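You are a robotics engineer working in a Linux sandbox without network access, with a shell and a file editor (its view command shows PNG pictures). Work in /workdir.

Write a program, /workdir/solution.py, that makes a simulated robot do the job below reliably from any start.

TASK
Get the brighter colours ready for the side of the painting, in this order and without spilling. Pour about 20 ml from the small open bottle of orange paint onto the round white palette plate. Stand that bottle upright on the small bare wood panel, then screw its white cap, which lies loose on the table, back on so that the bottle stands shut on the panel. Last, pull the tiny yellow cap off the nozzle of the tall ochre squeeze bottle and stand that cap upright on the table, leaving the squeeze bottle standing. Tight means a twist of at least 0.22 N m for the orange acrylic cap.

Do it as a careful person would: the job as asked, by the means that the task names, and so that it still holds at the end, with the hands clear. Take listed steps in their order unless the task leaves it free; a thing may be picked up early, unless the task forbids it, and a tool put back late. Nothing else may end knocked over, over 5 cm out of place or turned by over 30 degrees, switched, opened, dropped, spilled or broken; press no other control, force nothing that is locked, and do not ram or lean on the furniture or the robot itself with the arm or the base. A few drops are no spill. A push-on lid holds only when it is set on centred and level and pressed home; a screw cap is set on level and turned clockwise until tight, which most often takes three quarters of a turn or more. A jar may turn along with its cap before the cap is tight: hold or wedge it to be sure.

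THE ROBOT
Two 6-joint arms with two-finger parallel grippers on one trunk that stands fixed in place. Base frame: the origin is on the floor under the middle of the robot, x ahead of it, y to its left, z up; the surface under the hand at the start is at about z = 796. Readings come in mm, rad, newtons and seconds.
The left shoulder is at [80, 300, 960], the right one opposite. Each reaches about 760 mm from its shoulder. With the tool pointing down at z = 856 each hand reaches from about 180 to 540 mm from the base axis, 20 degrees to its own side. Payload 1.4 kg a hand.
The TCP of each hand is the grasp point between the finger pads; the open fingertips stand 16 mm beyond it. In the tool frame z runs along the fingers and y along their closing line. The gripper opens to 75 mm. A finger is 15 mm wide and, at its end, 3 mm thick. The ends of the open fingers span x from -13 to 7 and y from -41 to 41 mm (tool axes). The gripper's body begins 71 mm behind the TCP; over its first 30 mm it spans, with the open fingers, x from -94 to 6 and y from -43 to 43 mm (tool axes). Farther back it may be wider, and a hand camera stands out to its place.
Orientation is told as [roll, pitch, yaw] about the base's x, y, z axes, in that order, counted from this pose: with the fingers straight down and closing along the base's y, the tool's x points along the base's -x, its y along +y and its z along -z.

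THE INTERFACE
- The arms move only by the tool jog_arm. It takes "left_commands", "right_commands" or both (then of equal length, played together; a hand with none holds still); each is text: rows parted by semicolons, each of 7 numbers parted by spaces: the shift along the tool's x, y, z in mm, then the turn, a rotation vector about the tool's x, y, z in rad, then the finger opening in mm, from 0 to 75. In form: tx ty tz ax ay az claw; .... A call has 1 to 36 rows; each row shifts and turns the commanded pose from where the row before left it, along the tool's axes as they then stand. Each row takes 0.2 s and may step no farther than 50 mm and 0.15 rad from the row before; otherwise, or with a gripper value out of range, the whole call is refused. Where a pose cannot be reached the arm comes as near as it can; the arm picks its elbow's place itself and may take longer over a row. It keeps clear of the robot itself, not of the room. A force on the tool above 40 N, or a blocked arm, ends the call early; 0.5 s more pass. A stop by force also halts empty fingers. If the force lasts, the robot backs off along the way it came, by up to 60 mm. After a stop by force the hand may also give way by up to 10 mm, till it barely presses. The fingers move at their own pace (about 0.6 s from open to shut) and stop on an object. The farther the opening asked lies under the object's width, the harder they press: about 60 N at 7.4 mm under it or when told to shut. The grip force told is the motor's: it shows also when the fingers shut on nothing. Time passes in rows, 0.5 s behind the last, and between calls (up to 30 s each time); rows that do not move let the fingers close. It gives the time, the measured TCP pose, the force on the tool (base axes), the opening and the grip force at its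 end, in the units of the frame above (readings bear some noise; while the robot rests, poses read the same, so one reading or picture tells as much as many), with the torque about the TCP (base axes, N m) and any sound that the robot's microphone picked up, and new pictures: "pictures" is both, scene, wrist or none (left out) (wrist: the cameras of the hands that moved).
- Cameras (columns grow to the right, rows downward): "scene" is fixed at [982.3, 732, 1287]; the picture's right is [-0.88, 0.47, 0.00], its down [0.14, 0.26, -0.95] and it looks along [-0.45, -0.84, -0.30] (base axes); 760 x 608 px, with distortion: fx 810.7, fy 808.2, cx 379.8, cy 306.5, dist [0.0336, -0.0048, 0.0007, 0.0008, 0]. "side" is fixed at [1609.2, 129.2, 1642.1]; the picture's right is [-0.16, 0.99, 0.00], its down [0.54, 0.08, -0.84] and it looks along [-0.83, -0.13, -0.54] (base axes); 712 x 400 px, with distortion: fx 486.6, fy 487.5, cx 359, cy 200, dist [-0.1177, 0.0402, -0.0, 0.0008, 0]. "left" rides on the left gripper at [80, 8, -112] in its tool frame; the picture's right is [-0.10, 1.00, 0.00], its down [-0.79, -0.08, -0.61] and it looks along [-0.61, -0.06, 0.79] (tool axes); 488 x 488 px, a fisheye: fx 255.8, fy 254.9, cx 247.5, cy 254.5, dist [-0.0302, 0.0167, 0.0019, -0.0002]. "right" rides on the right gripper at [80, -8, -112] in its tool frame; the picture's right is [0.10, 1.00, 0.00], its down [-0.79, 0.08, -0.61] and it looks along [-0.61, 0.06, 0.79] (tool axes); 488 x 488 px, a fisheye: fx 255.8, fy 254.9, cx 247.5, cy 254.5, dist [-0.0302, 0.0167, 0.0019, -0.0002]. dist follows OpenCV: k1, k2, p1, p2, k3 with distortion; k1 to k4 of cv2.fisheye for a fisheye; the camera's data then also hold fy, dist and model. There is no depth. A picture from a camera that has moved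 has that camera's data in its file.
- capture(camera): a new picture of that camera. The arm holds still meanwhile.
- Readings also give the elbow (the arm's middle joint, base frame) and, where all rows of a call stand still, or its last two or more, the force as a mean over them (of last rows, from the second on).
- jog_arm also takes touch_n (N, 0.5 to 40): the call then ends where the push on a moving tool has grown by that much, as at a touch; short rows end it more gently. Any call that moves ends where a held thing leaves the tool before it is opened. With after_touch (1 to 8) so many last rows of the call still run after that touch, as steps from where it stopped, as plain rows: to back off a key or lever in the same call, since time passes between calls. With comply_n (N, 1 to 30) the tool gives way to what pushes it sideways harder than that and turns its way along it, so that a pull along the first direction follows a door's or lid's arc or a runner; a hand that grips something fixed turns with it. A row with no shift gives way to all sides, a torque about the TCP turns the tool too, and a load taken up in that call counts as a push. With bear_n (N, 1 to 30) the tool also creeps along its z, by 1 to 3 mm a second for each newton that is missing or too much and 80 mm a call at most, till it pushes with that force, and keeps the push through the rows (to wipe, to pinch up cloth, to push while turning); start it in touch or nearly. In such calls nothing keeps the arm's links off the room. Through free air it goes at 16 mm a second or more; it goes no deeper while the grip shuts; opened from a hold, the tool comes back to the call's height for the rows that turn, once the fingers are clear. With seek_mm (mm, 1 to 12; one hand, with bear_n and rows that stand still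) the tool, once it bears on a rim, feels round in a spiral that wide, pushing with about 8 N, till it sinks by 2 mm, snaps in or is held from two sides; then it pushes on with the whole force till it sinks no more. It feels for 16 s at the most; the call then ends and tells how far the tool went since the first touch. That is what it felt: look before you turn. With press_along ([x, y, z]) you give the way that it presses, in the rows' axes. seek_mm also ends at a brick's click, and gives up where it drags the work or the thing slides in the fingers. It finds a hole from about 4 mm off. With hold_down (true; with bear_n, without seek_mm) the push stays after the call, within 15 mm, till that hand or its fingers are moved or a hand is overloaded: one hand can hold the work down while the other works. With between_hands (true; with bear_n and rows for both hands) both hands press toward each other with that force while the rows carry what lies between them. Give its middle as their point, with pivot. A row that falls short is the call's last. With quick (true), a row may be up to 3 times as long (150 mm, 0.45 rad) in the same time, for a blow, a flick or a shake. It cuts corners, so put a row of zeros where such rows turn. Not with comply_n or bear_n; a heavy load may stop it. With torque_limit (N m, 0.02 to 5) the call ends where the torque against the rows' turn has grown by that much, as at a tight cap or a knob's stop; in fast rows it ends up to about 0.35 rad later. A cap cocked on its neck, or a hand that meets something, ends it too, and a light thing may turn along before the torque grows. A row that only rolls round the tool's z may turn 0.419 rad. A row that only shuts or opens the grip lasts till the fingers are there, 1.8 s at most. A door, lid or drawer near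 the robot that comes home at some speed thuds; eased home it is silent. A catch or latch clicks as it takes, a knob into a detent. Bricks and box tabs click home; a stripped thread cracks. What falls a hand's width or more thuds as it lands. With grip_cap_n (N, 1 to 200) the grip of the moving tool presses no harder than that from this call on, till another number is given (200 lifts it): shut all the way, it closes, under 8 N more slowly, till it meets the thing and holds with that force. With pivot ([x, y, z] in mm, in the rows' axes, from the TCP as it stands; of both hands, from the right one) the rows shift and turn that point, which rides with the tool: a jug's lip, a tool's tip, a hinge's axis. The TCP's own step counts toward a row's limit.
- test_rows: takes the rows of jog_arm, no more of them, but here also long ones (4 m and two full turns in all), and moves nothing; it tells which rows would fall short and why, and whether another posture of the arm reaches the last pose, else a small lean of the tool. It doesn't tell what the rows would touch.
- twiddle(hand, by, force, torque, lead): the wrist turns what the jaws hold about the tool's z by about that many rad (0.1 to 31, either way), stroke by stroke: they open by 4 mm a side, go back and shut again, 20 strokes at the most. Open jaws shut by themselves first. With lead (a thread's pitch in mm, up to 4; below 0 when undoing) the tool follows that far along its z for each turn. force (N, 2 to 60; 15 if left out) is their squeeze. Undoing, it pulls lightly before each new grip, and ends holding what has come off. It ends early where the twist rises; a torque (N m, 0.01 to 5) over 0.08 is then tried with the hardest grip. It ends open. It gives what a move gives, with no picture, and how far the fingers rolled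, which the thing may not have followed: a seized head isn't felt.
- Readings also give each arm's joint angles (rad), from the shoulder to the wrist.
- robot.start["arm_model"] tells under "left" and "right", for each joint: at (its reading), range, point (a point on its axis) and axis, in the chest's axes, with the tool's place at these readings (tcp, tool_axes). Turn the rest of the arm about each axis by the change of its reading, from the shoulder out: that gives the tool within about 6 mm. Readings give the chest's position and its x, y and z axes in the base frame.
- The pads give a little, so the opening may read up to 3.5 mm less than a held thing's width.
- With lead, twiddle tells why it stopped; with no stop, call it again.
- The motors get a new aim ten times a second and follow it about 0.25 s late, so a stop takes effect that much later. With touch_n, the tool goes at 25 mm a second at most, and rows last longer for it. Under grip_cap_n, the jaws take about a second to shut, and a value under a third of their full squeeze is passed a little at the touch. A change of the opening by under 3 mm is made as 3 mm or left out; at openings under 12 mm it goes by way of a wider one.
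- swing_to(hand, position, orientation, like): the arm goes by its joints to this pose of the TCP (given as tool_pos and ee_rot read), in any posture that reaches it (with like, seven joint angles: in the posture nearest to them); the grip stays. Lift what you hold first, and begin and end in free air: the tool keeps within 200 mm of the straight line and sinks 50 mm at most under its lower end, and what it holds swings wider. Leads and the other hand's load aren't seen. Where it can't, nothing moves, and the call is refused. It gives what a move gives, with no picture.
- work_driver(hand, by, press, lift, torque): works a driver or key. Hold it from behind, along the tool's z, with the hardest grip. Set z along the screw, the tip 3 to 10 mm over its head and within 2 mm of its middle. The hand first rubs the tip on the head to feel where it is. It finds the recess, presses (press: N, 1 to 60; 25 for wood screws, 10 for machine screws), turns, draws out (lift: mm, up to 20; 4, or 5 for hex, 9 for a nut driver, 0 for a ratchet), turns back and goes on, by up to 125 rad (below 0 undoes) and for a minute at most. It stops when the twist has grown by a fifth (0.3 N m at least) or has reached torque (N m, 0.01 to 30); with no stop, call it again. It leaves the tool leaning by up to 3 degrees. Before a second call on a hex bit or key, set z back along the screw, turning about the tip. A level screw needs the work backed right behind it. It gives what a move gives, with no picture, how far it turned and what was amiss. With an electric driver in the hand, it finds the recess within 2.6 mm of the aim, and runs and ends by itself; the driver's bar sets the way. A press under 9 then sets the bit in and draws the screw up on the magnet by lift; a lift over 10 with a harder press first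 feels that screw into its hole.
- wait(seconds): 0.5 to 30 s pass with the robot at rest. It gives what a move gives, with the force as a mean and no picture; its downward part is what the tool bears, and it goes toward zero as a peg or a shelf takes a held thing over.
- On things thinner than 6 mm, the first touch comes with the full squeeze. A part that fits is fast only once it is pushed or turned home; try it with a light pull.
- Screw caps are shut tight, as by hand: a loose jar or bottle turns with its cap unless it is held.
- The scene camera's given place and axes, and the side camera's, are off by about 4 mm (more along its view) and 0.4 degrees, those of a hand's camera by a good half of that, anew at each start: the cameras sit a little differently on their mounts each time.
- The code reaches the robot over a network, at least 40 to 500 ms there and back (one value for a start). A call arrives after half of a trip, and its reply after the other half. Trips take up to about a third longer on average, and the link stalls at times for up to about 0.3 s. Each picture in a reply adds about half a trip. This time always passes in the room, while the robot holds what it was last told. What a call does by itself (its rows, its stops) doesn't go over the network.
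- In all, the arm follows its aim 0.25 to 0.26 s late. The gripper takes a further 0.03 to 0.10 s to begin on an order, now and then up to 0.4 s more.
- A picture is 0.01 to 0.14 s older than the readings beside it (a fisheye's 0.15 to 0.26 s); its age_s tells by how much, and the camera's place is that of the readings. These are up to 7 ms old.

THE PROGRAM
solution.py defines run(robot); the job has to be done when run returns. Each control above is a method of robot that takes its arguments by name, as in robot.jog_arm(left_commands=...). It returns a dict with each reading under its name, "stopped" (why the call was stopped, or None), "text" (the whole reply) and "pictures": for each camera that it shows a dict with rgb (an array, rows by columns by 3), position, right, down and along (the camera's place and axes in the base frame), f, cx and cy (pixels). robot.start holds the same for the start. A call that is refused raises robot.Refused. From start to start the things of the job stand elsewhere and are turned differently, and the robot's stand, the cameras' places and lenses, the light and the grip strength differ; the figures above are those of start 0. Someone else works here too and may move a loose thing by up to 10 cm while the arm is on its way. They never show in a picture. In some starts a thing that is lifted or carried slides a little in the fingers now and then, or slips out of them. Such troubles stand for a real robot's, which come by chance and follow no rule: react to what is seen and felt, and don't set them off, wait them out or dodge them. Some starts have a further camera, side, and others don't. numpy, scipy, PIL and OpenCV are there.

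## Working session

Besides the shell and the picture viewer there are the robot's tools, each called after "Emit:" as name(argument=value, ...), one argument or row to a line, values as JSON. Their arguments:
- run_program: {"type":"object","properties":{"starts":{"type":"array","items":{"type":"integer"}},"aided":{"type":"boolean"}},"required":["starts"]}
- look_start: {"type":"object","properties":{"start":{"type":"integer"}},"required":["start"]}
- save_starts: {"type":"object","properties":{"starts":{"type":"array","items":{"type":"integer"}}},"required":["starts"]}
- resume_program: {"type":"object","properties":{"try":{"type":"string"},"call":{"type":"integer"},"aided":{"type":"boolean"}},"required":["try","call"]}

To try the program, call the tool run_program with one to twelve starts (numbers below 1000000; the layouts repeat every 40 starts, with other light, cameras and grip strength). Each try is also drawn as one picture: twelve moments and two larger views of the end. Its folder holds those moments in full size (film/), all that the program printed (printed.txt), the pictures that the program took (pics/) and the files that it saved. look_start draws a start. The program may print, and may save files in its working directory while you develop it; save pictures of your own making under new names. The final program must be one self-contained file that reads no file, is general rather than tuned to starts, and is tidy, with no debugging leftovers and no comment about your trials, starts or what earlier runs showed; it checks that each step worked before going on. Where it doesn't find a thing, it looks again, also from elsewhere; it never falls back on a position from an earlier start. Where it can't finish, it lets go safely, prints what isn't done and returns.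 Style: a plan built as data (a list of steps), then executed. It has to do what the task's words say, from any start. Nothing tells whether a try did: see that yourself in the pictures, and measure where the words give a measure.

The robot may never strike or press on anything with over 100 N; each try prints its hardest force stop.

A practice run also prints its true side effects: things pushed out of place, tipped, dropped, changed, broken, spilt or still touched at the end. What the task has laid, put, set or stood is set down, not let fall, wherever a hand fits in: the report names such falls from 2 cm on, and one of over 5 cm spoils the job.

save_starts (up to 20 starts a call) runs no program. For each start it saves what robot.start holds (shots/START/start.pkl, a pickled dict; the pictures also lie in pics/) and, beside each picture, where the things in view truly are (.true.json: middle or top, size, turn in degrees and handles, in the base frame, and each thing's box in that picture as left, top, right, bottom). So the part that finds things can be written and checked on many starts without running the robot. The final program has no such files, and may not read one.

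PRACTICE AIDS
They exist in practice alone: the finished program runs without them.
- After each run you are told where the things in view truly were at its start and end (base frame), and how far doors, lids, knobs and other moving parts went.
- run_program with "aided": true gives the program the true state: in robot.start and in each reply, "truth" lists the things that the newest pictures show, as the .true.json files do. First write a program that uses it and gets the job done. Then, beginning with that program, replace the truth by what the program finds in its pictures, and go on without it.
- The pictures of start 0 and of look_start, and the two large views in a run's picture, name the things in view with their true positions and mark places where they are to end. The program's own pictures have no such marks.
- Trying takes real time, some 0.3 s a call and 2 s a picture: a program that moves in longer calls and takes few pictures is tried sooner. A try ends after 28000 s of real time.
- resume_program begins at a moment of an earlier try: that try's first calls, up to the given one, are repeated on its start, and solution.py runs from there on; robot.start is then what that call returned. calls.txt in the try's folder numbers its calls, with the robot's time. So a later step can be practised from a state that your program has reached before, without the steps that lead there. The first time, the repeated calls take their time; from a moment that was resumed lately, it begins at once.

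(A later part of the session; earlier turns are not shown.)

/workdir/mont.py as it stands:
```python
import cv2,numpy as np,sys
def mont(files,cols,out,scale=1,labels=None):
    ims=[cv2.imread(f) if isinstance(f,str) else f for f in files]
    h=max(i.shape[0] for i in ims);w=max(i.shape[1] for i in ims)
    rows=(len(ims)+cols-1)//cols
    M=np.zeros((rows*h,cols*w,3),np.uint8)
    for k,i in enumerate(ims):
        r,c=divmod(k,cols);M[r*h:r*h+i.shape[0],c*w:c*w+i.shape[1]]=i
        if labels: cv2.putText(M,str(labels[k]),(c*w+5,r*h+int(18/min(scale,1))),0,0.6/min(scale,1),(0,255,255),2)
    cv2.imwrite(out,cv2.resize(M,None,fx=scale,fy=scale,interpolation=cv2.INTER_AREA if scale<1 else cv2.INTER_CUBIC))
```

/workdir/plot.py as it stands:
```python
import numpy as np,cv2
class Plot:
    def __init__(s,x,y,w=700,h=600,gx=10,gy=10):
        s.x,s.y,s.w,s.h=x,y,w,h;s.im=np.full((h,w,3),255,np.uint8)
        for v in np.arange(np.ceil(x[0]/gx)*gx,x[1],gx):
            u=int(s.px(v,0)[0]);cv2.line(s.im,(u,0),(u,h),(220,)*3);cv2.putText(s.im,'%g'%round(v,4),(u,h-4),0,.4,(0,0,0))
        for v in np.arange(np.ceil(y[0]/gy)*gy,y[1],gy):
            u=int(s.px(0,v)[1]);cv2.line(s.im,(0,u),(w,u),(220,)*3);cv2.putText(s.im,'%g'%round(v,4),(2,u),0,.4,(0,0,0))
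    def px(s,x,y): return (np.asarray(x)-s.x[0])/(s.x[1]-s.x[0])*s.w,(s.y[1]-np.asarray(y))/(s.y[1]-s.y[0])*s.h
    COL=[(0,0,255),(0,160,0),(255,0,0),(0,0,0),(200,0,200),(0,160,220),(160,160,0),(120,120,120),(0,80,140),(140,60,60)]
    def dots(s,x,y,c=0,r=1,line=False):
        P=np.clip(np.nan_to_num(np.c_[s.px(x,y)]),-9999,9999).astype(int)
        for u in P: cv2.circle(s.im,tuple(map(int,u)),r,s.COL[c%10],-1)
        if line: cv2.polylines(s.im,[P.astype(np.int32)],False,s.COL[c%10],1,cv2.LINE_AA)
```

```bash
cd /workdir; cat src/40_belief.py src/30_shapes.py
```

```text
# ---------------------------------------------------------------- what is known

# floor: the height that the shape stands at; proof: the evidence needed to count it as found;
# bulk: upright cylinders (radius, top above the table) that the arms keep clear of.
Kind = namedtuple("Kind", "shape floor proof bulk")
THINGS = {
    "bottle": Kind(BOTTLE, PAINTING_Z, 0.6, [(24, 110), (15, 142)]),
    "squeeze": Kind(SQUEEZE, TABLE_Z, 0.6, [(32, 155), (15, 180), (6, 211)]),
    "plate": Kind(PLATE, TABLE_Z + 26, 0.6, [(122, 33)]),
    "panel": Kind(PANEL, TABLE_Z, 0.65, []),
    "pail": Kind(PAIL, TABLE_Z, 0.6, [(92, 210)]),
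    "roll": Kind(ROLL, TABLE_Z, 0.9, [(50, 280)]),
    "cap": Kind(CAP, TABLE_Z, 0.8, [(15, 16)]),
    "tip": Kind(TIP, TABLE_Z, 0.8, [(5, 11)]),
}
WORK_MIDDLE, WORK_RADIUS = (600, -200), 480
NEAR_RADIUS = 170       # how far round its last place a thing is sought first
JOINT_OFFSETS = np.radians([0.45, 0.9, 0.5, 1.3, 1.3, 2.9])
FLANGE_OFFSET, WOBBLE = spread(4.5, 1), spread(2, 0.5)


class Belief:
    """A Kalman filter whose state is made of named parts of six numbers each."""

    def __init__(self):
        self.slots, self.state, self.cov = {}, np.zeros(0), np.zeros((0, 0))
        self.base, self.holder, self.joints, self.watchers = {}, {}, {}, {}
        for hand in HANDS:
            self.restart(hand + " joints", JOINT_OFFSETS)
            self.restart(hand + " flange", FLANGE_OFFSET)
            self.restart(hand + " wobble", WOBBLE)
            self.restart(hand + " camera", spread(2.5, 0.3))
        for camera in ("scene", "side"):
            self.restart(camera + " camera", spread([4, 4, 8], 0.4))

    def restart(self, name, sigma):
        if name not in self.slots:
            self.slots[name] = slice(len(self.state), len(self.state) + 6)
            self.state, self.cov = np.pad(self.state, (0, 6)), np.pad(self.cov, (0, 6))
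        slot = self.slots[name]
        self.state[slot] = self.cov[slot] = self.cov[:, slot] = 0
        self.loosen(name, sigma)

    def loosen(self, name, sigma):
        self.cov[self.slots[name], self.slots[name]] += np.diag(np.square(sigma))

    def part(self, name):
        return self.state[self.slots[name]]

    def doubt(self, name):
        """The standard deviation of a thing's position along its least certain direction."""
        slot = self.slots[name]
        return np.sqrt(np.linalg.eigvalsh(self.cov[slot, slot][:3, :3]).max())

    def moved(self, hand, joints):
        """Take in new joint readings: what was learnt of the wobble fades with the way gone."""
        kept = np.exp(-np.linalg.norm(joints - self.joints.get(hand, joints)) / 0.8)
        slot = self.slots[hand + " wobble"]
        self.state[slot] *= kept
        self.cov[slot] *= kept
        self.cov[:, slot] *= kept
        self.loosen(hand + " wobble", WOBBLE * np.sqrt(1 - kept ** 2))
        self.joints[hand] = joints

    def slant(self, hand):
        """How the hand sits on its arm: a lasting offset, and a wobble that changes with posture."""
        return nudge(pose(), self.part(hand + " flange") + self.part(hand + " wobble"))

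    def tool(self, hand):
        """The true pose of a hand's TCP."""
        return forward(hand, self.joints[hand] + self.part(hand + " joints")) @ self.slant(hand)

    def readings_for(self, hand, tools):
        """The joint readings at which the TCP truly has these poses, and their margins."""
        joints, margin = solve(hand, tools @ inverse(self.slant(hand)))
        joints = joints - self.part(hand + " joints")
        return joints, np.minimum(margin + 0.05, np.minimum(joints - JOINT_LOW, JOINT_HIGH - joints).min(-1))

    def camera(self, view):
        mounted = view.told @ nudge(pose(), self.part(view.name + " camera"))
        if view.name not in HANDS:
            return mounted
        return self.tool(view.name) @ inverse(forward(view.name, self.joints[view.name])) @ mounted

    def put(self, name, place, sigma, holder=None):
        """Start a thing anew at a pose, standing free or riding with a hand."""
        self.base[name] = inverse(self.tool(holder)) @ place if holder else place
        self.holder[name], self.watchers[name] = holder, set()
        self.restart(name, sigma)

    def in_hand(self, name):
        return nudge(self.base[name], self.part(name))

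    def place(self, name):
        if name == "room":
            return pose()
        if name in HANDS:
            return self.tool(name)
        holder = self.holder[name]
        return self.tool(holder) @ self.in_hand(name) if holder else self.in_hand(name)

    def at(self, name):
        return self.place(name)[:3, 3]

    def slopes(self, function, names):
        """A function of the state, and its derivatives by the parts with these names."""
        value = function()
        jacobian = np.zeros((len(value), len(self.state)))
        for part, slot in self.slots.items():
            if part.split()[0] in names:
                for k in range(slot.start, slot.stop):
                    self.state[k] += 1e-4
                    jacobian[:, k] = (function() - value) / 1e-4
                    self.state[k] -= 1e-4
        return value, jacobian

    def seen(self, view, name):
        """The pose that a thing should seem to have, given the pose that the view assumes."""
        return view.pose @ inverse(self.camera(view)) @ self.place(name)

    def expect(self, view, name):
        """That pose, and the standard deviations of its six numbers."""
        guess = self.seen(view, name)
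        _, jacobian = self.slopes(lambda: difference(self.seen(view, name), guess),
                                  (view.name, name, self.holder.get(name)))
        return guess, np.sqrt(np.diag(jacobian @ self.cov @ jacobian.T))

    def fuse(self, view, name, fit, floor, gate=25.0):
        """Take in a fit unless it contradicts what is known; floor adds to its covariance."""
        miss, jacobian = self.slopes(lambda: difference(self.seen(view, name), fit.pose),
                                     (view.name, name, self.holder.get(name)))
        weight = inverse(jacobian @ self.cov @ jacobian.T + inverse(fit.information) + floor)
        if miss @ weight @ miss > gate:
            return False
        if view.name not in HANDS:
            if view.name in self.watchers[name]:      # a fixed camera only repeats its errors
                return True
            self.watchers[name].add(view.name)
        gain = self.cov @ jacobian.T @ weight
        self.state -= gain @ miss
        self.cov -= gain @ jacobian @ self.cov
        self.cov = (self.cov + self.cov.T) / 2
        view.pose = self.camera(view)
        return True


def fit_floor(view, fit, shape):
    """The covariance that an outline fit has on top of its own."""
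    sight = fit.pose[:3, 3] - view.eye
    pixel = np.linalg.norm(sight) / view.focal[0]
    floor = np.diag(spread(0.2 + 0.3 * pixel, 1.5) ** 2)
    floor[:3, :3] += np.outer(sight, sight) * (0.004 + 0.35 * pixel / shape.radius) ** 2
    return floor


Sighting = namedtuple("Sighting", "view weight fit cov")


def agreeing(sightings, first):
    """The weightiest sighting of each view that may be of the same thing as the first."""
    chosen = {id(first.view): first}
    for other in sorted(sightings, key=lambda sighting: -sighting.weight):
        gap = other.fit.pose[:3, 3] - first.fit.pose[:3, 3]
        if gap @ np.linalg.solve(other.cov + first.cov, gap) < 9:
            chosen.setdefault(id(other.view), other)
    return list(chosen.values())


def mean_place(sightings, kind):
    """The pose of a standing thing that suits its sightings best."""
    weights = [inverse(one.cov) * one.weight for one in sightings]
    middle = np.linalg.solve(sum(weights), sum(w @ one.fit.pose[:3, 3] for w, one in zip(weights, sightings)))
    axes = max(sightings, key=lambda one: one.weight).fit.pose[:3, :3]
    return pose([*middle[:2], kind.floor + kind.shape.height / 2], rot(UP * np.arctan2(axes[1, 0], axes[0, 0])))


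class Sight:
    """Turns pictures into knowledge."""

    def __init__(self, belief):
        self.belief, self.sure = belief, set()
        self.sightings = {name: [] for name in THINGS}

    def forget(self, name):
        self.sure.discard(name)
        self.sightings[name].clear()

    def plain_view(self, name, picture, opening=None):
        """A view with the best known pose, and without the camera's own hand."""
        view = View(name, picture)
        view.pose = self.belief.camera(view)
        if name in HANDS:
            for points in Fingers(opening).hulls(self.belief.tool(name)):
                view.hide(points)
        return view

    def open_view(self, name, picture, opening=None):
        """A view whose pose, for a hand's camera, is first refined by the fingers and the room."""
        belief, view = self.belief, self.plain_view(name, picture, opening)
        if name not in HANDS:
            return view
        if opening > OPEN - 1:
            guess, sigma = belief.expect(view, name)
            fit = fit_outline(view, Fingers(opening), guess, spread(4, 0.3), 2 + 1.5 * sigma[:3].max())
            if fit and fit.share > 0.8:
                belief.fuse(view, name, fit, np.diag(spread(0.6, 1) ** 2))
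        span = min(2 + 3 * np.degrees(belief.expect(view, "room")[1][3:].max()), 11)
        fit = fit_room(view, span)
        if fit and fit.count >= 7.5 * span:     # the wider the search, the more lines must agree
            belief.fuse(view, "room", fit, np.diag(spread(1, 0.35) ** 2), 16)
        return view

    def shaded(self, view, name, rim=2):
        """The view without the parts where other known things stand in front of a thing."""
        belief, view = self.belief, copy(view)
        view.clear, view.pose = view.clear.copy(), belief.camera(view)
        for other in self.sure & {"bottle", "squeeze"} - {name}:
            nearer = (np.linalg.norm(belief.at(other)[:2] - view.eye[:2]) + 15
                      < np.linalg.norm(belief.at(name)[:2] - view.eye[:2]))
            if nearer or name in ("panel", "plate"):
                view.hide(THINGS[other].shape.hull(belief.place(other)), rim)
        return view

    def track(self, view, name, start=None):
        """Fit a thing where it is thought to be, or from a start nearby; tell whether it is there."""
        shape, view = THINGS[name].shape, self.shaded(view, name)
        guess, sigma = self.belief.expect(view, name)
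        pixel = np.linalg.norm(guess[:3, 3] - view.eye) / view.focal[0]
        reach = np.clip(1.5 + sigma[:3].max() / pixel, 2, 8)
        if start is not None:
            guess, reach = pose(start, guess[:3, :3]), 3
        fit = fit_outline(view, shape, guess, 3 * sigma + spread(2, 1), reach)
        return bool(fit and fit.share >= 0.65 and self.belief.fuse(view, name, fit, fit_floor(view, fit, shape)))

    def gather(self, view, name):
        """Search a view for a thing; give the sightings, of all views so far, that agree best."""
        kind, sightings = THINGS[name], self.sightings[name]
        view.pose = self.belief.camera(view)
        sightings[:] = [one for one in sightings if np.linalg.norm(one.view.eye - view.eye) > 30]
        region = (self.belief.at(name), NEAR_RADIUS) if name in self.sure else (WORK_MIDDLE, WORK_RADIUS)
        for merit, fit in search(view, kind.shape, kind.floor, *region):
            sight = fit.pose[:3, 3] - view.eye
            if merit > 0.9 and abs(fit.pose[2, 3] - kind.floor - kind.shape.height / 2) < 30:
                cov = np.outer(sight, sight) * 0.04 ** 2 + np.eye(3) * (4 + 0.01 * np.linalg.norm(sight)) ** 2
                sightings.append(Sighting(view, merit - 0.9, fit, cov))
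        groups = [agreeing(sightings, sighting) for sighting in sightings]
        return max(groups, key=lambda group: sum(one.weight for one in group), default=[])

    def notice(self, view, name):
        """Find a standing thing where it was, else elsewhere; tell whether the view shows it."""
        kind, known = THINGS[name], name in self.sure
        found = known and self.track(view, name)
        if not found:
            group = self.gather(view, name)
            own = [one.fit.pose[:3, 3] for one in group if one.view is view]
            if known and own and self.track(view, name, own[0]):
                found = True
            else:
                found = bool(own) and sum(one.weight for one in group) >= kind.proof
                if found or group and not known:
                    self.belief.put(name, mean_place(group, kind),
                                    spread([20, 20, 2], [2, 2, 5] if name == "plate" else [0.2, 0.2, 5]))
                if found:
                    self.sure.add(name)
                    self.track(view, name, own[0])
        if found:
            self.sightings[name].clear()
        return found


# ---------------------------------------------------------------- the things' shapes

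class Shape:
    """Something with an outline; its origin is its middle."""
    own = False
    turns = (0,)

    def probes(self, eye):
        """Points to sample for a quick match, with the eye in the x z plane: inside and outside."""
        points, outward, plain = self.outline(pose(), eye)
        pick = np.flatnonzero(~plain)
        pick = pick[np.argsort(np.arctan2(points[pick, 1], points[pick, 2] - points[pick, 0]))]
        pick = pick[::max(1, len(pick) // 32)]
        depth = np.clip(self.radius / 6, 1.5, 8) * outward[pick]
        return np.stack([points[pick] - depth, points[pick] + depth])

    def match(self, view, pixels):
        """How well each pair of probes suits the shape, from -1 to 1."""
        inside, outside = sample(view.like[self.colour], pixels)
        if self.colour != "white":
            return inside - outside
        step = np.subtract(*sample(view.logs, pixels))
        cooler = np.clip((step[..., 2] - step[..., 1]) / 0.05, -1, 1)
        return inside * (ramp(step[..., 1], 0.02, 0.12) + cooler * outside) / 2


class Turned(Shape):
    """A solid of revolution about z, from its profile of (height, radius)."""

    def __init__(self, colour, profile, spacing, plain=()):
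        self.colour, self.spacing, self.plain = colour, spacing, plain
        self.profile = np.array(profile, float)
        self.height, self.radius = self.profile.max(0)

    def radius_at(self, height):
        heights = self.profile[:, 0] + np.arange(len(self.profile)) * 1e-4
        return np.interp(height, heights, self.profile[:, 1], left=-1, right=-1)

    def outline(self, place, eye):
        """Points on the outline seen from eye, their outward normals, and which lack the colour."""
        axis = place[:3, 2]
        foot = place[:3, 3] - axis * self.height / 2
        eye_height = (eye - foot) @ axis
        toward = unit(eye - foot - eye_height * axis)
        distance = (eye - foot) @ toward
        rows = []
        for (low, r0), (high, r1) in zip(self.profile[:-1], self.profile[1:]):
            if high - low < 1.5:
                continue
            flare = (r1 - r0) / (high - low)
            spacing = self.spacing / (2 if r0 < 0.7 * self.radius else 1)
            count = max(1, round(np.hypot(high - low, r1 - r0) / spacing))
            for share in (np.arange(count) + 0.5) / count:
                height, radius = low + share * (high - low), r0 + share * (r1 - r0)
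                cosine = (radius + flare * (eye_height - height)) / (distance + 1e-9)
                if abs(cosine) < 1:
                    rows += [(height, radius, side * np.arccos(cosine), flare, 0) for side in (-1, 1)]
        for height, radius in self.profile:
            count = max(12, int(8 * radius / self.spacing))
            rows += [(height, radius, (k + 0.5) * 2 * np.pi / count, 0, 1) for k in range(count)]
        height, radius, angle, flare, ring = np.array(rows).T
        radial = np.cos(angle)[:, None] * toward + np.sin(angle)[:, None] * np.cross(axis, toward)
        points = foot + height[:, None] * axis + radius[:, None] * radial
        across = np.cross(points - eye, np.cross(axis, radial))
        across *= np.sign((across * radial).sum(1))[:, None]
        outward = unit(np.where(ring[:, None] > 0, across, radial - flare[:, None] * axis))

        depths = np.linspace(-1, 1, 81)
        depths *= np.abs(depths) * self.radius * 3
        free = np.ones(len(points), bool)
        for gap in np.array([1, 4]) * max(0.15, self.radius * 0.006):
            beside = points + gap * outward
            line = (beside - foot)[:, None] + depths[:, None] * unit(beside - eye)[:, None]
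            along = line @ axis
            off = np.sqrt(np.maximum((line * line).sum(-1) - along * along, 0))
            free &= ~(off < self.radius_at(along)).any(1)
        free |= self.creases(height, eye_height)
        plain = np.zeros(len(points), bool)
        for low, high in self.plain:
            plain |= (height > low) & (height <= high)
        return points[free], outward[free], plain[free]

    def creases(self, height, eye_height):
        """Which rim points show as edges though they lie within the outline."""
        return False

    def hull(self, place):
        ring = np.array([level(heading) for heading in range(0, 360, 20)])
        return carry(place, np.vstack([radius * ring + (height - self.height / 2) * UP
                                       for height, radius in self.profile]))


class Lid(Turned):
    """A white cap: an even, bright, cool disc over a darker wall, on a pale ground."""

    def creases(self, height, eye_height):
        return (height == self.height) & (eye_height > 2 * self.height)

    def probes(self, eye):
        ring = np.array([level(heading) for heading in range(15, 360, 30)])
        top = UP * self.height / 2
        wall = np.array([level(heading) for heading in np.linspace(-50, 50, 12)])
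        return np.stack([top + 0.75 * self.radius * ring, top + 1.25 * self.radius * ring,
                         self.radius * wall - top / 3, 2.3 * self.radius * ring - top])

    def match(self, view, pixels):
        disc, beside, wall, ground = sample(view.logs, pixels)
        step = disc - beside
        brighter = band(step[..., 1], -0.02, 0.08, 0.8, 1.2)
        cooler = np.clip((disc - ground) @ [0, -20, 20], -1, 1)
        shaded = ramp(np.median(ground[..., 1], 1, keepdims=True) - wall[..., 1], -0.05, 0.1)
        uneven = np.abs(disc[..., 1] - np.median(disc[..., 1], 1, keepdims=True))
        dark = ramp(disc[..., 1] - ground[..., 1], 0.6, 1)
        white = sample(view.like["white"], pixels[0])
        return white * (brighter + cooler + shaded) / 3 - np.minimum(3 * uneven, 1) - dark / 2


def polyline(corners, spacing):
    """Evenly spread points along a chain of corners, and the chain's direction at each."""
    points, tangents = [], []
    for a, b in zip(corners[:-1], corners[1:]):
        count = max(1, round(np.linalg.norm(b - a) / spacing))
        points += [a + (b - a) * (k + 0.5) / count for k in range(count)]
        tangents += [unit(b - a)] * count
    return np.array(points), np.array(tangents)


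class Board(Shape):
    """A flat rectangular board."""
    turns = range(0, 180, 10)

    def __init__(self, colour, width, length, height):
        self.colour, self.height, self.radius = colour, height, min(width, length) / 2
        signs = np.array([(1, 1, 1), (-1, 1, 1), (-1, -1, 1), (1, -1, 1), (1, 1, 1)])
        self.corners = signs * [width / 2, length / 2, height / 2]

    def outline(self, place, eye):
        points, tangents = polyline(carry(place, self.corners), 6)
        outward = np.cross(tangents, place[:3, 2])
        facing = ((eye - points) * outward).sum(1) > 0
        return points - facing[:, None] * self.height * place[:3, 2], outward, np.zeros_like(facing)

    def probes(self, eye):
        return super().probes(UP * 1e3)


class Fingers(Shape):
    """The ends of the two fingers as their own hand's camera sees them; the origin is the TCP."""
    own, colour = True, "black"
    EDGE = np.array([(-28.8, 0, -19), (-5.8, 0, 15.1), (5.2, 0, 16.2),
                     (5.6, 3.4, 15.6), (6.2, 6.8, -11.6), (6.7, 19, -41.6)], float)

    def __init__(self, opening):
        self.opening = opening

    def outline(self, place, eye):
        points, outward = [], []
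        for side in (1, -1):
            corners = carry(place, (self.EDGE + [0, self.opening / 2, 0]) * [1, side, 1])
            along, tangents = polyline(corners, 2)
            points.append(along)
            outward.append(side * unit(np.cross(tangents, along - eye)))
        points = np.vstack(points)
        return points, np.vstack(outward), np.zeros(len(points), bool)

    def hulls(self, place):
        """Convex point sets that cover the fingers and the gripper's body."""
        tip = np.vstack([self.EDGE[:5], (6, 0, -12)])
        root = np.vstack([self.EDGE[[0, 4]], (-25, 0, -12), (6, 0, -12), (6, 0, -60),
                          (6, 27, -58), (6, 27, -68), (-60, 0, -62)])
        sets = [(part + [0, self.opening / 2, 0]) * [1, side, 1]
                for part in (tip, root) for side in (1, -1)]
        sets.append([(7, y, z) for y in (-50, -25, 0, 25, 50) for z in (-65, -96)])
        sets.append([(-20, y, z) for y in (-30, 30) for z in (-90, -130, -180)])
        return [carry(place, points) for points in sets]


BOTTLE = Turned("orange", [(0, 21), (4, 23.8), (92, 23.8), (96.5, 22.3), (114.5, 13.3), (114.5, 14.7),
                           (116.7, 14.7), (116.7, 11.8), (133, 11.8)],
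                4, plain=[(13, 40), (56, 80), (113, 117)])
SQUEEZE_PROFILE = [(0, 29.6), (3.2, 31.5), (144, 31.5), (154.5, 26.3), (158.6, 23.2), (165.5, 13),
                   (165.5, 14.5), (179.2, 14.5), (179.2, 9), (183.9, 8), (188, 4.9), (199.5, 3.3)]
SQUEEZE = Turned("ochre", SQUEEZE_PROFILE + [(199.5, 4.3), (210.3, 4.4)], 6, plain=[(158, 178)])
CAP = Lid("white", [(0, 15), (16, 15)], 2.5)
TIP = Turned("ochre", [(0, 4.3), (10.8, 4.4)], 1)
PLATE = Turned("white", [(0, 122.5), (3, 122.5)], 12)
ROLL = Turned("white", [(0, 40), (279, 40)], 9)
PAIL = Turned("blue", [(0, 72), (112, 88)], 9, plain=[(105, 112)])
PANEL = Board("wood", 127, 152, 9)


def likeness(view, shape, places):
    """For a shape standing at each place (x, y, z, turn): how well it matches the picture."""
    scores = np.zeros(len(places))
    toward = view.eye - places[:, :3]
    distance = np.linalg.norm(toward, axis=1)
    heading = places[:, 3] if len(shape.turns) > 1 else np.arctan2(toward[:, 1], toward[:, 0])
    groups = np.round(7 * np.arcsin(toward[:, 2] / distance)) + 100 * np.round(2 * np.log(distance))
    for group in np.unique(groups):
        index = np.flatnonzero(groups == group)
        probes = shape.probes(np.array([np.hypot(*toward[index, :2].T).mean(), 0, toward[index, 2].mean()]))
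        turn = rot(-heading[index, None] * UP)
        pixels = view.pixel(places[index, None, :3] + probes[:, None] @ turn)
        seen = sample(view.clear, pixels[:2]).prod(0)
        scores[index] = (shape.match(view, pixels) * seen).sum(1) / np.maximum(seen.sum(1), 0.7 * seen.shape[1] + 1)
    return scores


def search(view, shape, floor, centre, radius, tries=4):
    """Fits of a shape that stands at height floor near centre, as (merit, fit), the best first."""
    steps = np.arange(-radius, radius, np.clip(shape.radius / 5, 2, 10))
    x, y, turn = (v.ravel() for v in np.meshgrid(centre[0] + steps, centre[1] + steps, np.radians(shape.turns)))
    places = np.column_stack([x, y, 0 * x + floor + shape.height / 2, turn])
    size = view.focal[0] * shape.radius / np.linalg.norm(places[:, :3] - view.eye, axis=1)
    usable = (np.abs(view.pixel(places[:, :3]) - view.centre) < view.centre + size[:, None]).all(1)
    usable &= (size > 5) & (size < view.focal[0]) & (np.hypot(x - centre[0], y - centre[1]) < radius)
    places, found = places[usable], []
    scores = likeness(view, shape, places)
    for _ in range(tries):
        if not len(scores) or scores.max() < 0.1:
            break
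        best = scores.argmax()
        guess = pose(places[best, :3], rot(places[best, 3] * UP))
        fit = fit_outline(view, shape, guess, spread([25, 25, 8], [1, 1, 10]), 4)
        if fit:
            found.append((scores[best] + fit.share, fit))
        scores[np.linalg.norm(places[:, :3] - places[best, :3], axis=1) < min(2 * shape.radius, 50)] = -1
    return sorted(found, key=lambda entry: -entry[0])
```

```bash
cd /workdir; cat core.py dev/trace.py resume.py sm.py; ls runs/ | tail -30; ls runs/024_start224
```

```text
import glob,pickle,json,time,sys
for _f in sorted(glob.glob('/workdir/src/*.py')): exec(compile(open(_f).read(),_f,'exec'))
from mont import mont
from plot import Plot
np.set_printoptions(suppress=True,precision=2,linewidth=170)
def bgr(a): return np.ascontiguousarray(a[...,::-1])
def T0(s):
    T={}
    for f in glob.glob(f'/workdir/shots/{s}/pics/*.true.json'):
        for t in json.load(open(f))['things']: T[t['name']]=t
    return T
def shot(s): return pickle.load(open(f'/workdir/shots/{s}/start.pkl','rb'))
def draw(im,view,shape,place,col=(0,255,0),k=1,o=(0,0)):
    for u in view.pixel(shape.outline(place,view.eye)[0]): cv2.circle(im,tuple(np.round(((u-o)*k+(k-1)/2)*16).astype(int).tolist()),12,col,-1,cv2.LINE_AA,4)
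def crop(view,c,half,k,fits=()):
    u=np.round(view.pixel(c)).astype(int)-half;im=cv2.warpAffine(bgr(view.rgb),np.array([[k,0,-u[0]*k+(k-1)/2],[0,k,-u[1]*k+(k-1)/2]],float),(int(2*half*k),)*2,flags=cv2.INTER_CUBIC)
    for i,(sh,pl) in enumerate(fits): draw(im,view,sh,pl,[(0,255,0),(255,0,255),(255,255,0)][i%3],k,u)
    return im
NAMES={'bottle':'orange acrylic bottle','squeeze':'yellow paint squeeze bottle','cap':'orange acrylic cap','panel':'bare wood panel','plate':'palette plate','roll':'paper towel roll'}
def ideal(s):
    "a Job whose belief holds the truth"
    class R: start=shot(s)
    j=Job(R);t=T0(s)
    for n,k in THINGS.items():
        if n=='tip':continue
        c=np.array(t[NAMES[n]]['centre']) if n!='pail' else np.array(t['palette plate']['centre'])+([50,-196,40] if s!=24 else [-196,-50,40])
        j.belief.put(n,pose([c[0],c[1],k.floor+k.shape.height/2],rot(UP*np.radians(t[NAMES[n]]['yaw'] if n=='panel' else 0))),spread(3 if n not in('roll','pail') else 10,1));j.sight.sure.add(n)
    return j
def setarm(j,h,T,gap=None):
    a=j.arms[h];a.joints=solve(h,T)[0];j.belief.moved(h,a.joints)
    if gap:a.gap=gap
def log(run): return pickle.load(open(f'/workdir/runs/{run}/log.pkl','rb'))
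def pic(p): return {**p,'rgb':cv2.imdecode(p['rgb'],1)}
def calls(run):
    "call number -> (name, kw, reply)"
    return [e[1:] for e in log(run) if e[0]=='call']
def img(C,n,cam): return bgr(pic(C[n][2]['pictures'][cam])['rgb'])
class Stop(BaseException):pass
class Replay:
    "returns the logged replies in order"
    class Refused(Exception):pass
    def __init__(s,run,n,last):
        s.C=calls(run);s.first=s.n=n;s.last=last;s.base=([e[2] for e in log(run) if e[0]=='state'] or [0])[0]
        s.start=s.reply(0)
    def reply(s,i):
        r=dict(s.C[i][2]);r['pictures']={k:pic(p) for k,p in r.get('pictures',{}).items()};return r
    def __getattr__(s,k):
        def f(**kw):
            s.n+=1
            if s.n>s.last or s.n-s.base>=len(s.C) or s.C[s.n-s.base][0]!=k: raise Stop((s.n,k))
            return s.reply(s.n-s.base)
        return f
def restore(run,title,last=9999):
    e=[e for e in log(run) if e[0]=='state' and e[1].startswith(title)][0]
    r=Replay(run,e[2],last);j=Job(r);st,arms,sure=pickle.loads(e[3])
    for a,v in st.items():
        if a=='belief': vars(j.belief).update(v)
        else: setattr(j,a,v)
    for h,d in arms.items(): vars(j.arms[h]).update(d)
    j.sight.sure=set(sure);return j
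def play(j,step,**k):
    try: step(j,**k)
    except (Stop,Failed) as e: print('stop',repr(e))


# ======== practice only ========
import pickle as _pk, threading as _th, os as _os, sys as _sys, faulthandler as _fh, time as _tm, traceback as _tb, copy as _cp
np.set_printoptions(suppress=True,precision=1,linewidth=200)
_NAMES={'bottle':'orange acrylic bottle','squeeze':'yellow paint squeeze bottle','cap':'orange acrylic cap','panel':'bare wood panel','plate':'palette plate','roll':'paper towel roll','tip':'nozzle cap','pail':'water pail'}
_LOG=[];_TRUTH={};_J=[None];_N=[0];_BASE=[0];_OUT=[]
def _p(*a): _OUT.append(' '.join(str(x) for x in a))
class _Spy:
    def __init__(s,r): s._r=r;s.start=r.start;s.Refused=r.Refused;s._note('start',{},r.start)
    def _note(s,k,kw,r):
        for t in r.get('truth',[]) or []: _TRUTH[t['name']]=t
        r=dict(r)
        if 'pictures' in r: r['pictures']={n:{**p,'rgb':cv2.imencode('.png',p['rgb'])[1]} for n,p in r['pictures'].items()}
        _LOG.append(('call',k,kw,r))
    def __getattr__(s,k):
        def f(**kw):
            r=getattr(s._r,k)(**kw);_N[0]+=1;s._note(k,kw,r);return r
        return f
def _wrap(cls,name,after):
    f=getattr(cls,name)
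    def g(self,*a,**k):
        r=f(self,*a,**k);after(self,r,*a,**k);return r
    setattr(cls,name,g)
def _a_send(s,r,*a,**k):
    qc=solve(s.hand,s.command)[0];_LOG.append(('send',s.hand,qc,s.joints,s.drag.copy(),s.load,r))
    _p(' #%d'%_N[0],s.hand[0],'t',s.reply['time'],'tcp',s.tool[:3,3],'cmd-q',np.degrees(qc-s.joints),'gap',s.gap,'F',s.reply[s.hand+'_wrist_force'],'M',s.reply[s.hand+'_wrist_torque'],{a:b for a,b in k.items() if a!='rest'} or '',r or '')
_wrap(Arm,'send',_a_send)
def _a_go(s,r,*g,**k): _OUT[-1]+=' off %s'%(difference(g[-1],s.tool)*[1,1,1,57.3,57.3,57.3])
_wrap(Arm,'go',_a_go)
_fuse=Belief.fuse
def _fuse2(s,view,name,fit,floor,gate=25.):
    m=difference(fit.pose,s.seen(view,name))*[1,1,1,57.3,57.3,57.3];r=_fuse(s,view,name,fit,floor,gate)
    _p('   fuse #%d'%_N[0],view.name,name,'share %.2f n %d'%(fit.share,fit.count),m,'' if r else 'REJECTED');_LOG.append(('fuse',_N[0],view.name,name,fit,r));return r
Belief.fuse=_fuse2
def _a_notice(s,r,view,name):
    if not r:_p('   notice #%d'%_N[0],view.name,name,'no',[(round(o.weight,2),o.fit.pose[:2,3].round().tolist()) for o in s.sightings[name] if o.view is view])
_wrap(Sight,'notice',_a_notice)
_wrap(Belief,'put',lambda s,r,name,place,*a,**k:_p('   put',name,place[:3,3],a[1:] or k))
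_wrap(Space,'route',lambda s,r,*a,**k:_p('   route',[x[:3,3].round().tolist() for x in r]))
_init=Job.__init__
def _init2(s,r): _J[0]=s;_init(s,r)
Job.__init__=_init2
def _errors():
    b=_J[0].belief;o=[]
    for n in b.base:
        t=_TRUTH.get(_NAMES.get(n))
        if t and 'centre' in t: o.append('%s %s'%(n,(b.at(n)-t['centre']).round().astype(int).tolist()))
    return ' '.join(o)
def _stepper(title,step):
    def f(job,**k):
        st={a:v for a,v in vars(job).items() if a not in('robot','arms','left','right','space','sight')}
        arms={h:{a:v for a,v in vars(m).items() if a not in('robot','belief','reply')} for h,m in job.arms.items()}
        _LOG.append(('state',title,_N[0],_pk.dumps(({a:(vars(v) if a=='belief' else v) for a,v in st.items()},arms,set(job.sight.sure)))))
        _p('==',title,'call',_N[0]);t=_tm.time();c=_N[0]
        try: return step(job,**k)
        except Failed as e: _p('FAILED',e);print('  (call %d)'%_N[0],end=' ');raise
        finally:
            _p('-- err',_errors(),'| %.0fs'%(_tm.time()-t),*[h[0]+str(np.degrees(job.belief.part(h+' joints'))) for h in HANDS])
    return f
PLAN=[Step(p[0],_stepper(*p[:2]),*p[2:]) for p in PLAN]
_run=run
def _save():
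    open('trace.txt','w').write('\n'.join(_OUT)+'\n');_pk.dump([tuple(tuple(v) if isinstance(v,Fit) else v for v in e) for e in _LOG],open('log.pkl','wb'))
def run(robot,_limit=2400):
    def bark():
        print('WATCHDOG',flush=True);_save();_fh.dump_traceback(file=_sys.__stderr__);_os._exit(3)
    for x in(_LOG,_OUT,_TRUTH):x.clear()
    _N[0]=_BASE[0];tm=_th.Timer(_limit,bark);tm.daemon=True;tm.start()
    try: _run(_Spy(robot))
    except Exception: print(_tb.format_exc()[-1200:]);_p(_tb.format_exc())
    finally: tm.cancel();_save()
_pop=paint_on_plate
def paint_on_plate(job,view):
    r=_pop(job,view);_p('   paint',r and round(r,1),'lean %.1f'%lean(job.belief.place('bottle')));return r
"resume.py RUN title-prefix [extra files]: build a solution that resumes from a logged step"
import sys,pickle,base64,zlib,subprocess
run,title=sys.argv[1:3]
L=pickle.load(open(f'/workdir/runs/{run}/log.pkl','rb'))
e=[e for e in L if e[0]=='state' and e[1].startswith(title)][0]
subprocess.run(['./build.sh',*sys.argv[3:]],cwd='/workdir')
open('/workdir/solution.py','a').write(f'''
import base64 as _b64, zlib as _zl
_STATE=_pk.loads(_zl.decompress(_b64.b64decode({base64.b64encode(zlib.compress(e[3]))!r})))
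_BASE[0]={e[2]}
def _init3(s,r):
    r.start.setdefault('pictures',{{}});_init2(s,r);st,arms,sure=_STATE
    for a,v in st.items():
        if a=='belief': vars(s.belief).update(v)
        else: setattr(s,a,v)
    for h,d in arms.items(): vars(s.arms[h]).update(d)
    s.sight.sure=set(sure)
Job.__init__=_init3
_k=[i for i,p in enumerate(PLAN) if p[0].startswith({title!r})]
PLAN=PLAN[_k[0]:] if _k else PLAN[-1:]
''')
print('resume',run,'call',e[2])
"sm.py RUNPREFIX: one summary per run"
import sys,glob,re
for d in sorted(glob.glob(f'/workdir/runs/{sys.argv[1]}*/trace.txt')):
    t=open(d).read();parts=re.split(r'^== ',t,flags=re.M)[1:];o=[]
    for p in parts:
        title=p.split(' call')[0];L=p.split('\n');sends=[l for l in L if l.startswith(' #')]
        k={'find the':'sv','take the orange':'tb','pour':'po','stand the bottle':'sb','hold':'hb','take the white':'tc','set the':'seat','screw':'scr','let go':'lg','pull':'pt','stand the yellow':'st','take the hands':'w'}
        s=[v for a,v in k.items() if title.startswith(a)][0]+str(len(sends))
        rej=[l.split()[3][:3] for l in L if 'REJECTED' in l and ' room ' not in l and 'scene' not in l and 'side' not in l]
        no=[l.split()[3][:3] for l in L if l.startswith('   notice') and (' right ' in l or ' left ' in l)] if not s.startswith('sv') else []
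        puts=[l.split()[1][:3] for l in L if l.startswith('   put') and '{}' in l] if s[:2] not in('sv',) else []
        if s[:2] in('sb','sc','st'): puts=puts[1:]
        if rej: s+=' R:'+','.join(rej)
        if no: s+=' N:'+','.join(no)
        if puts: s+=' P:'+','.join(puts)
        if s[:2]=='po':
            v=[l.split() for l in L if l.startswith('   paint')];s+=' ['+' '.join(x[1] for x in v if x[1]!='0' and x[1]!='0.0')+' @'+(v[-2][3] if len(v)>1 else '')+']'
        if s[:4]=="seat": s+=" taps%d"%(p.count("fuse")and sum(1 for l in sends if " off " in l and float(l.split("off [")[1].split()[2])<-6))
        if s[:3]=='scr':
            s+=' str%d'%p.count("'grip_cap_n': 50")+' Mz'+str([round(float(re.search(r'M \[[^]]*, ([-\d.]+)\]',l).group(1)),1) for l in sends if 'torque_limit' in l or float(re.search(r'M \[[^]]*, ([-\d.]+)\]',l).group(1))>.28][-7:]).replace(' ','')
        if 'stopped in' in p and s[:3]!='scr': s+=' STOP'
        if 'FAILED' in p: s+=' FAILED'
        o.append(s)
    print(d.split('/')[-2][4:],' | '.join(o))
020_start120
020_start129
020_start132
021_start104
022_start104
022_start105
022_start110
022_start113
022_start116
022_start118
022_start142
022_start147
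023_start104
023_start105
023_start110
023_start113
023_start118
023_start147
024_start202
024_start218
024_start220
024_start223
024_start224
024_start226
024_start228
024_start229
024_start231
024_start234
024_start235
024_start239
calls.txt
film
film.png
log.pkl
pics
printed.txt
solution.py
trace.txt
```

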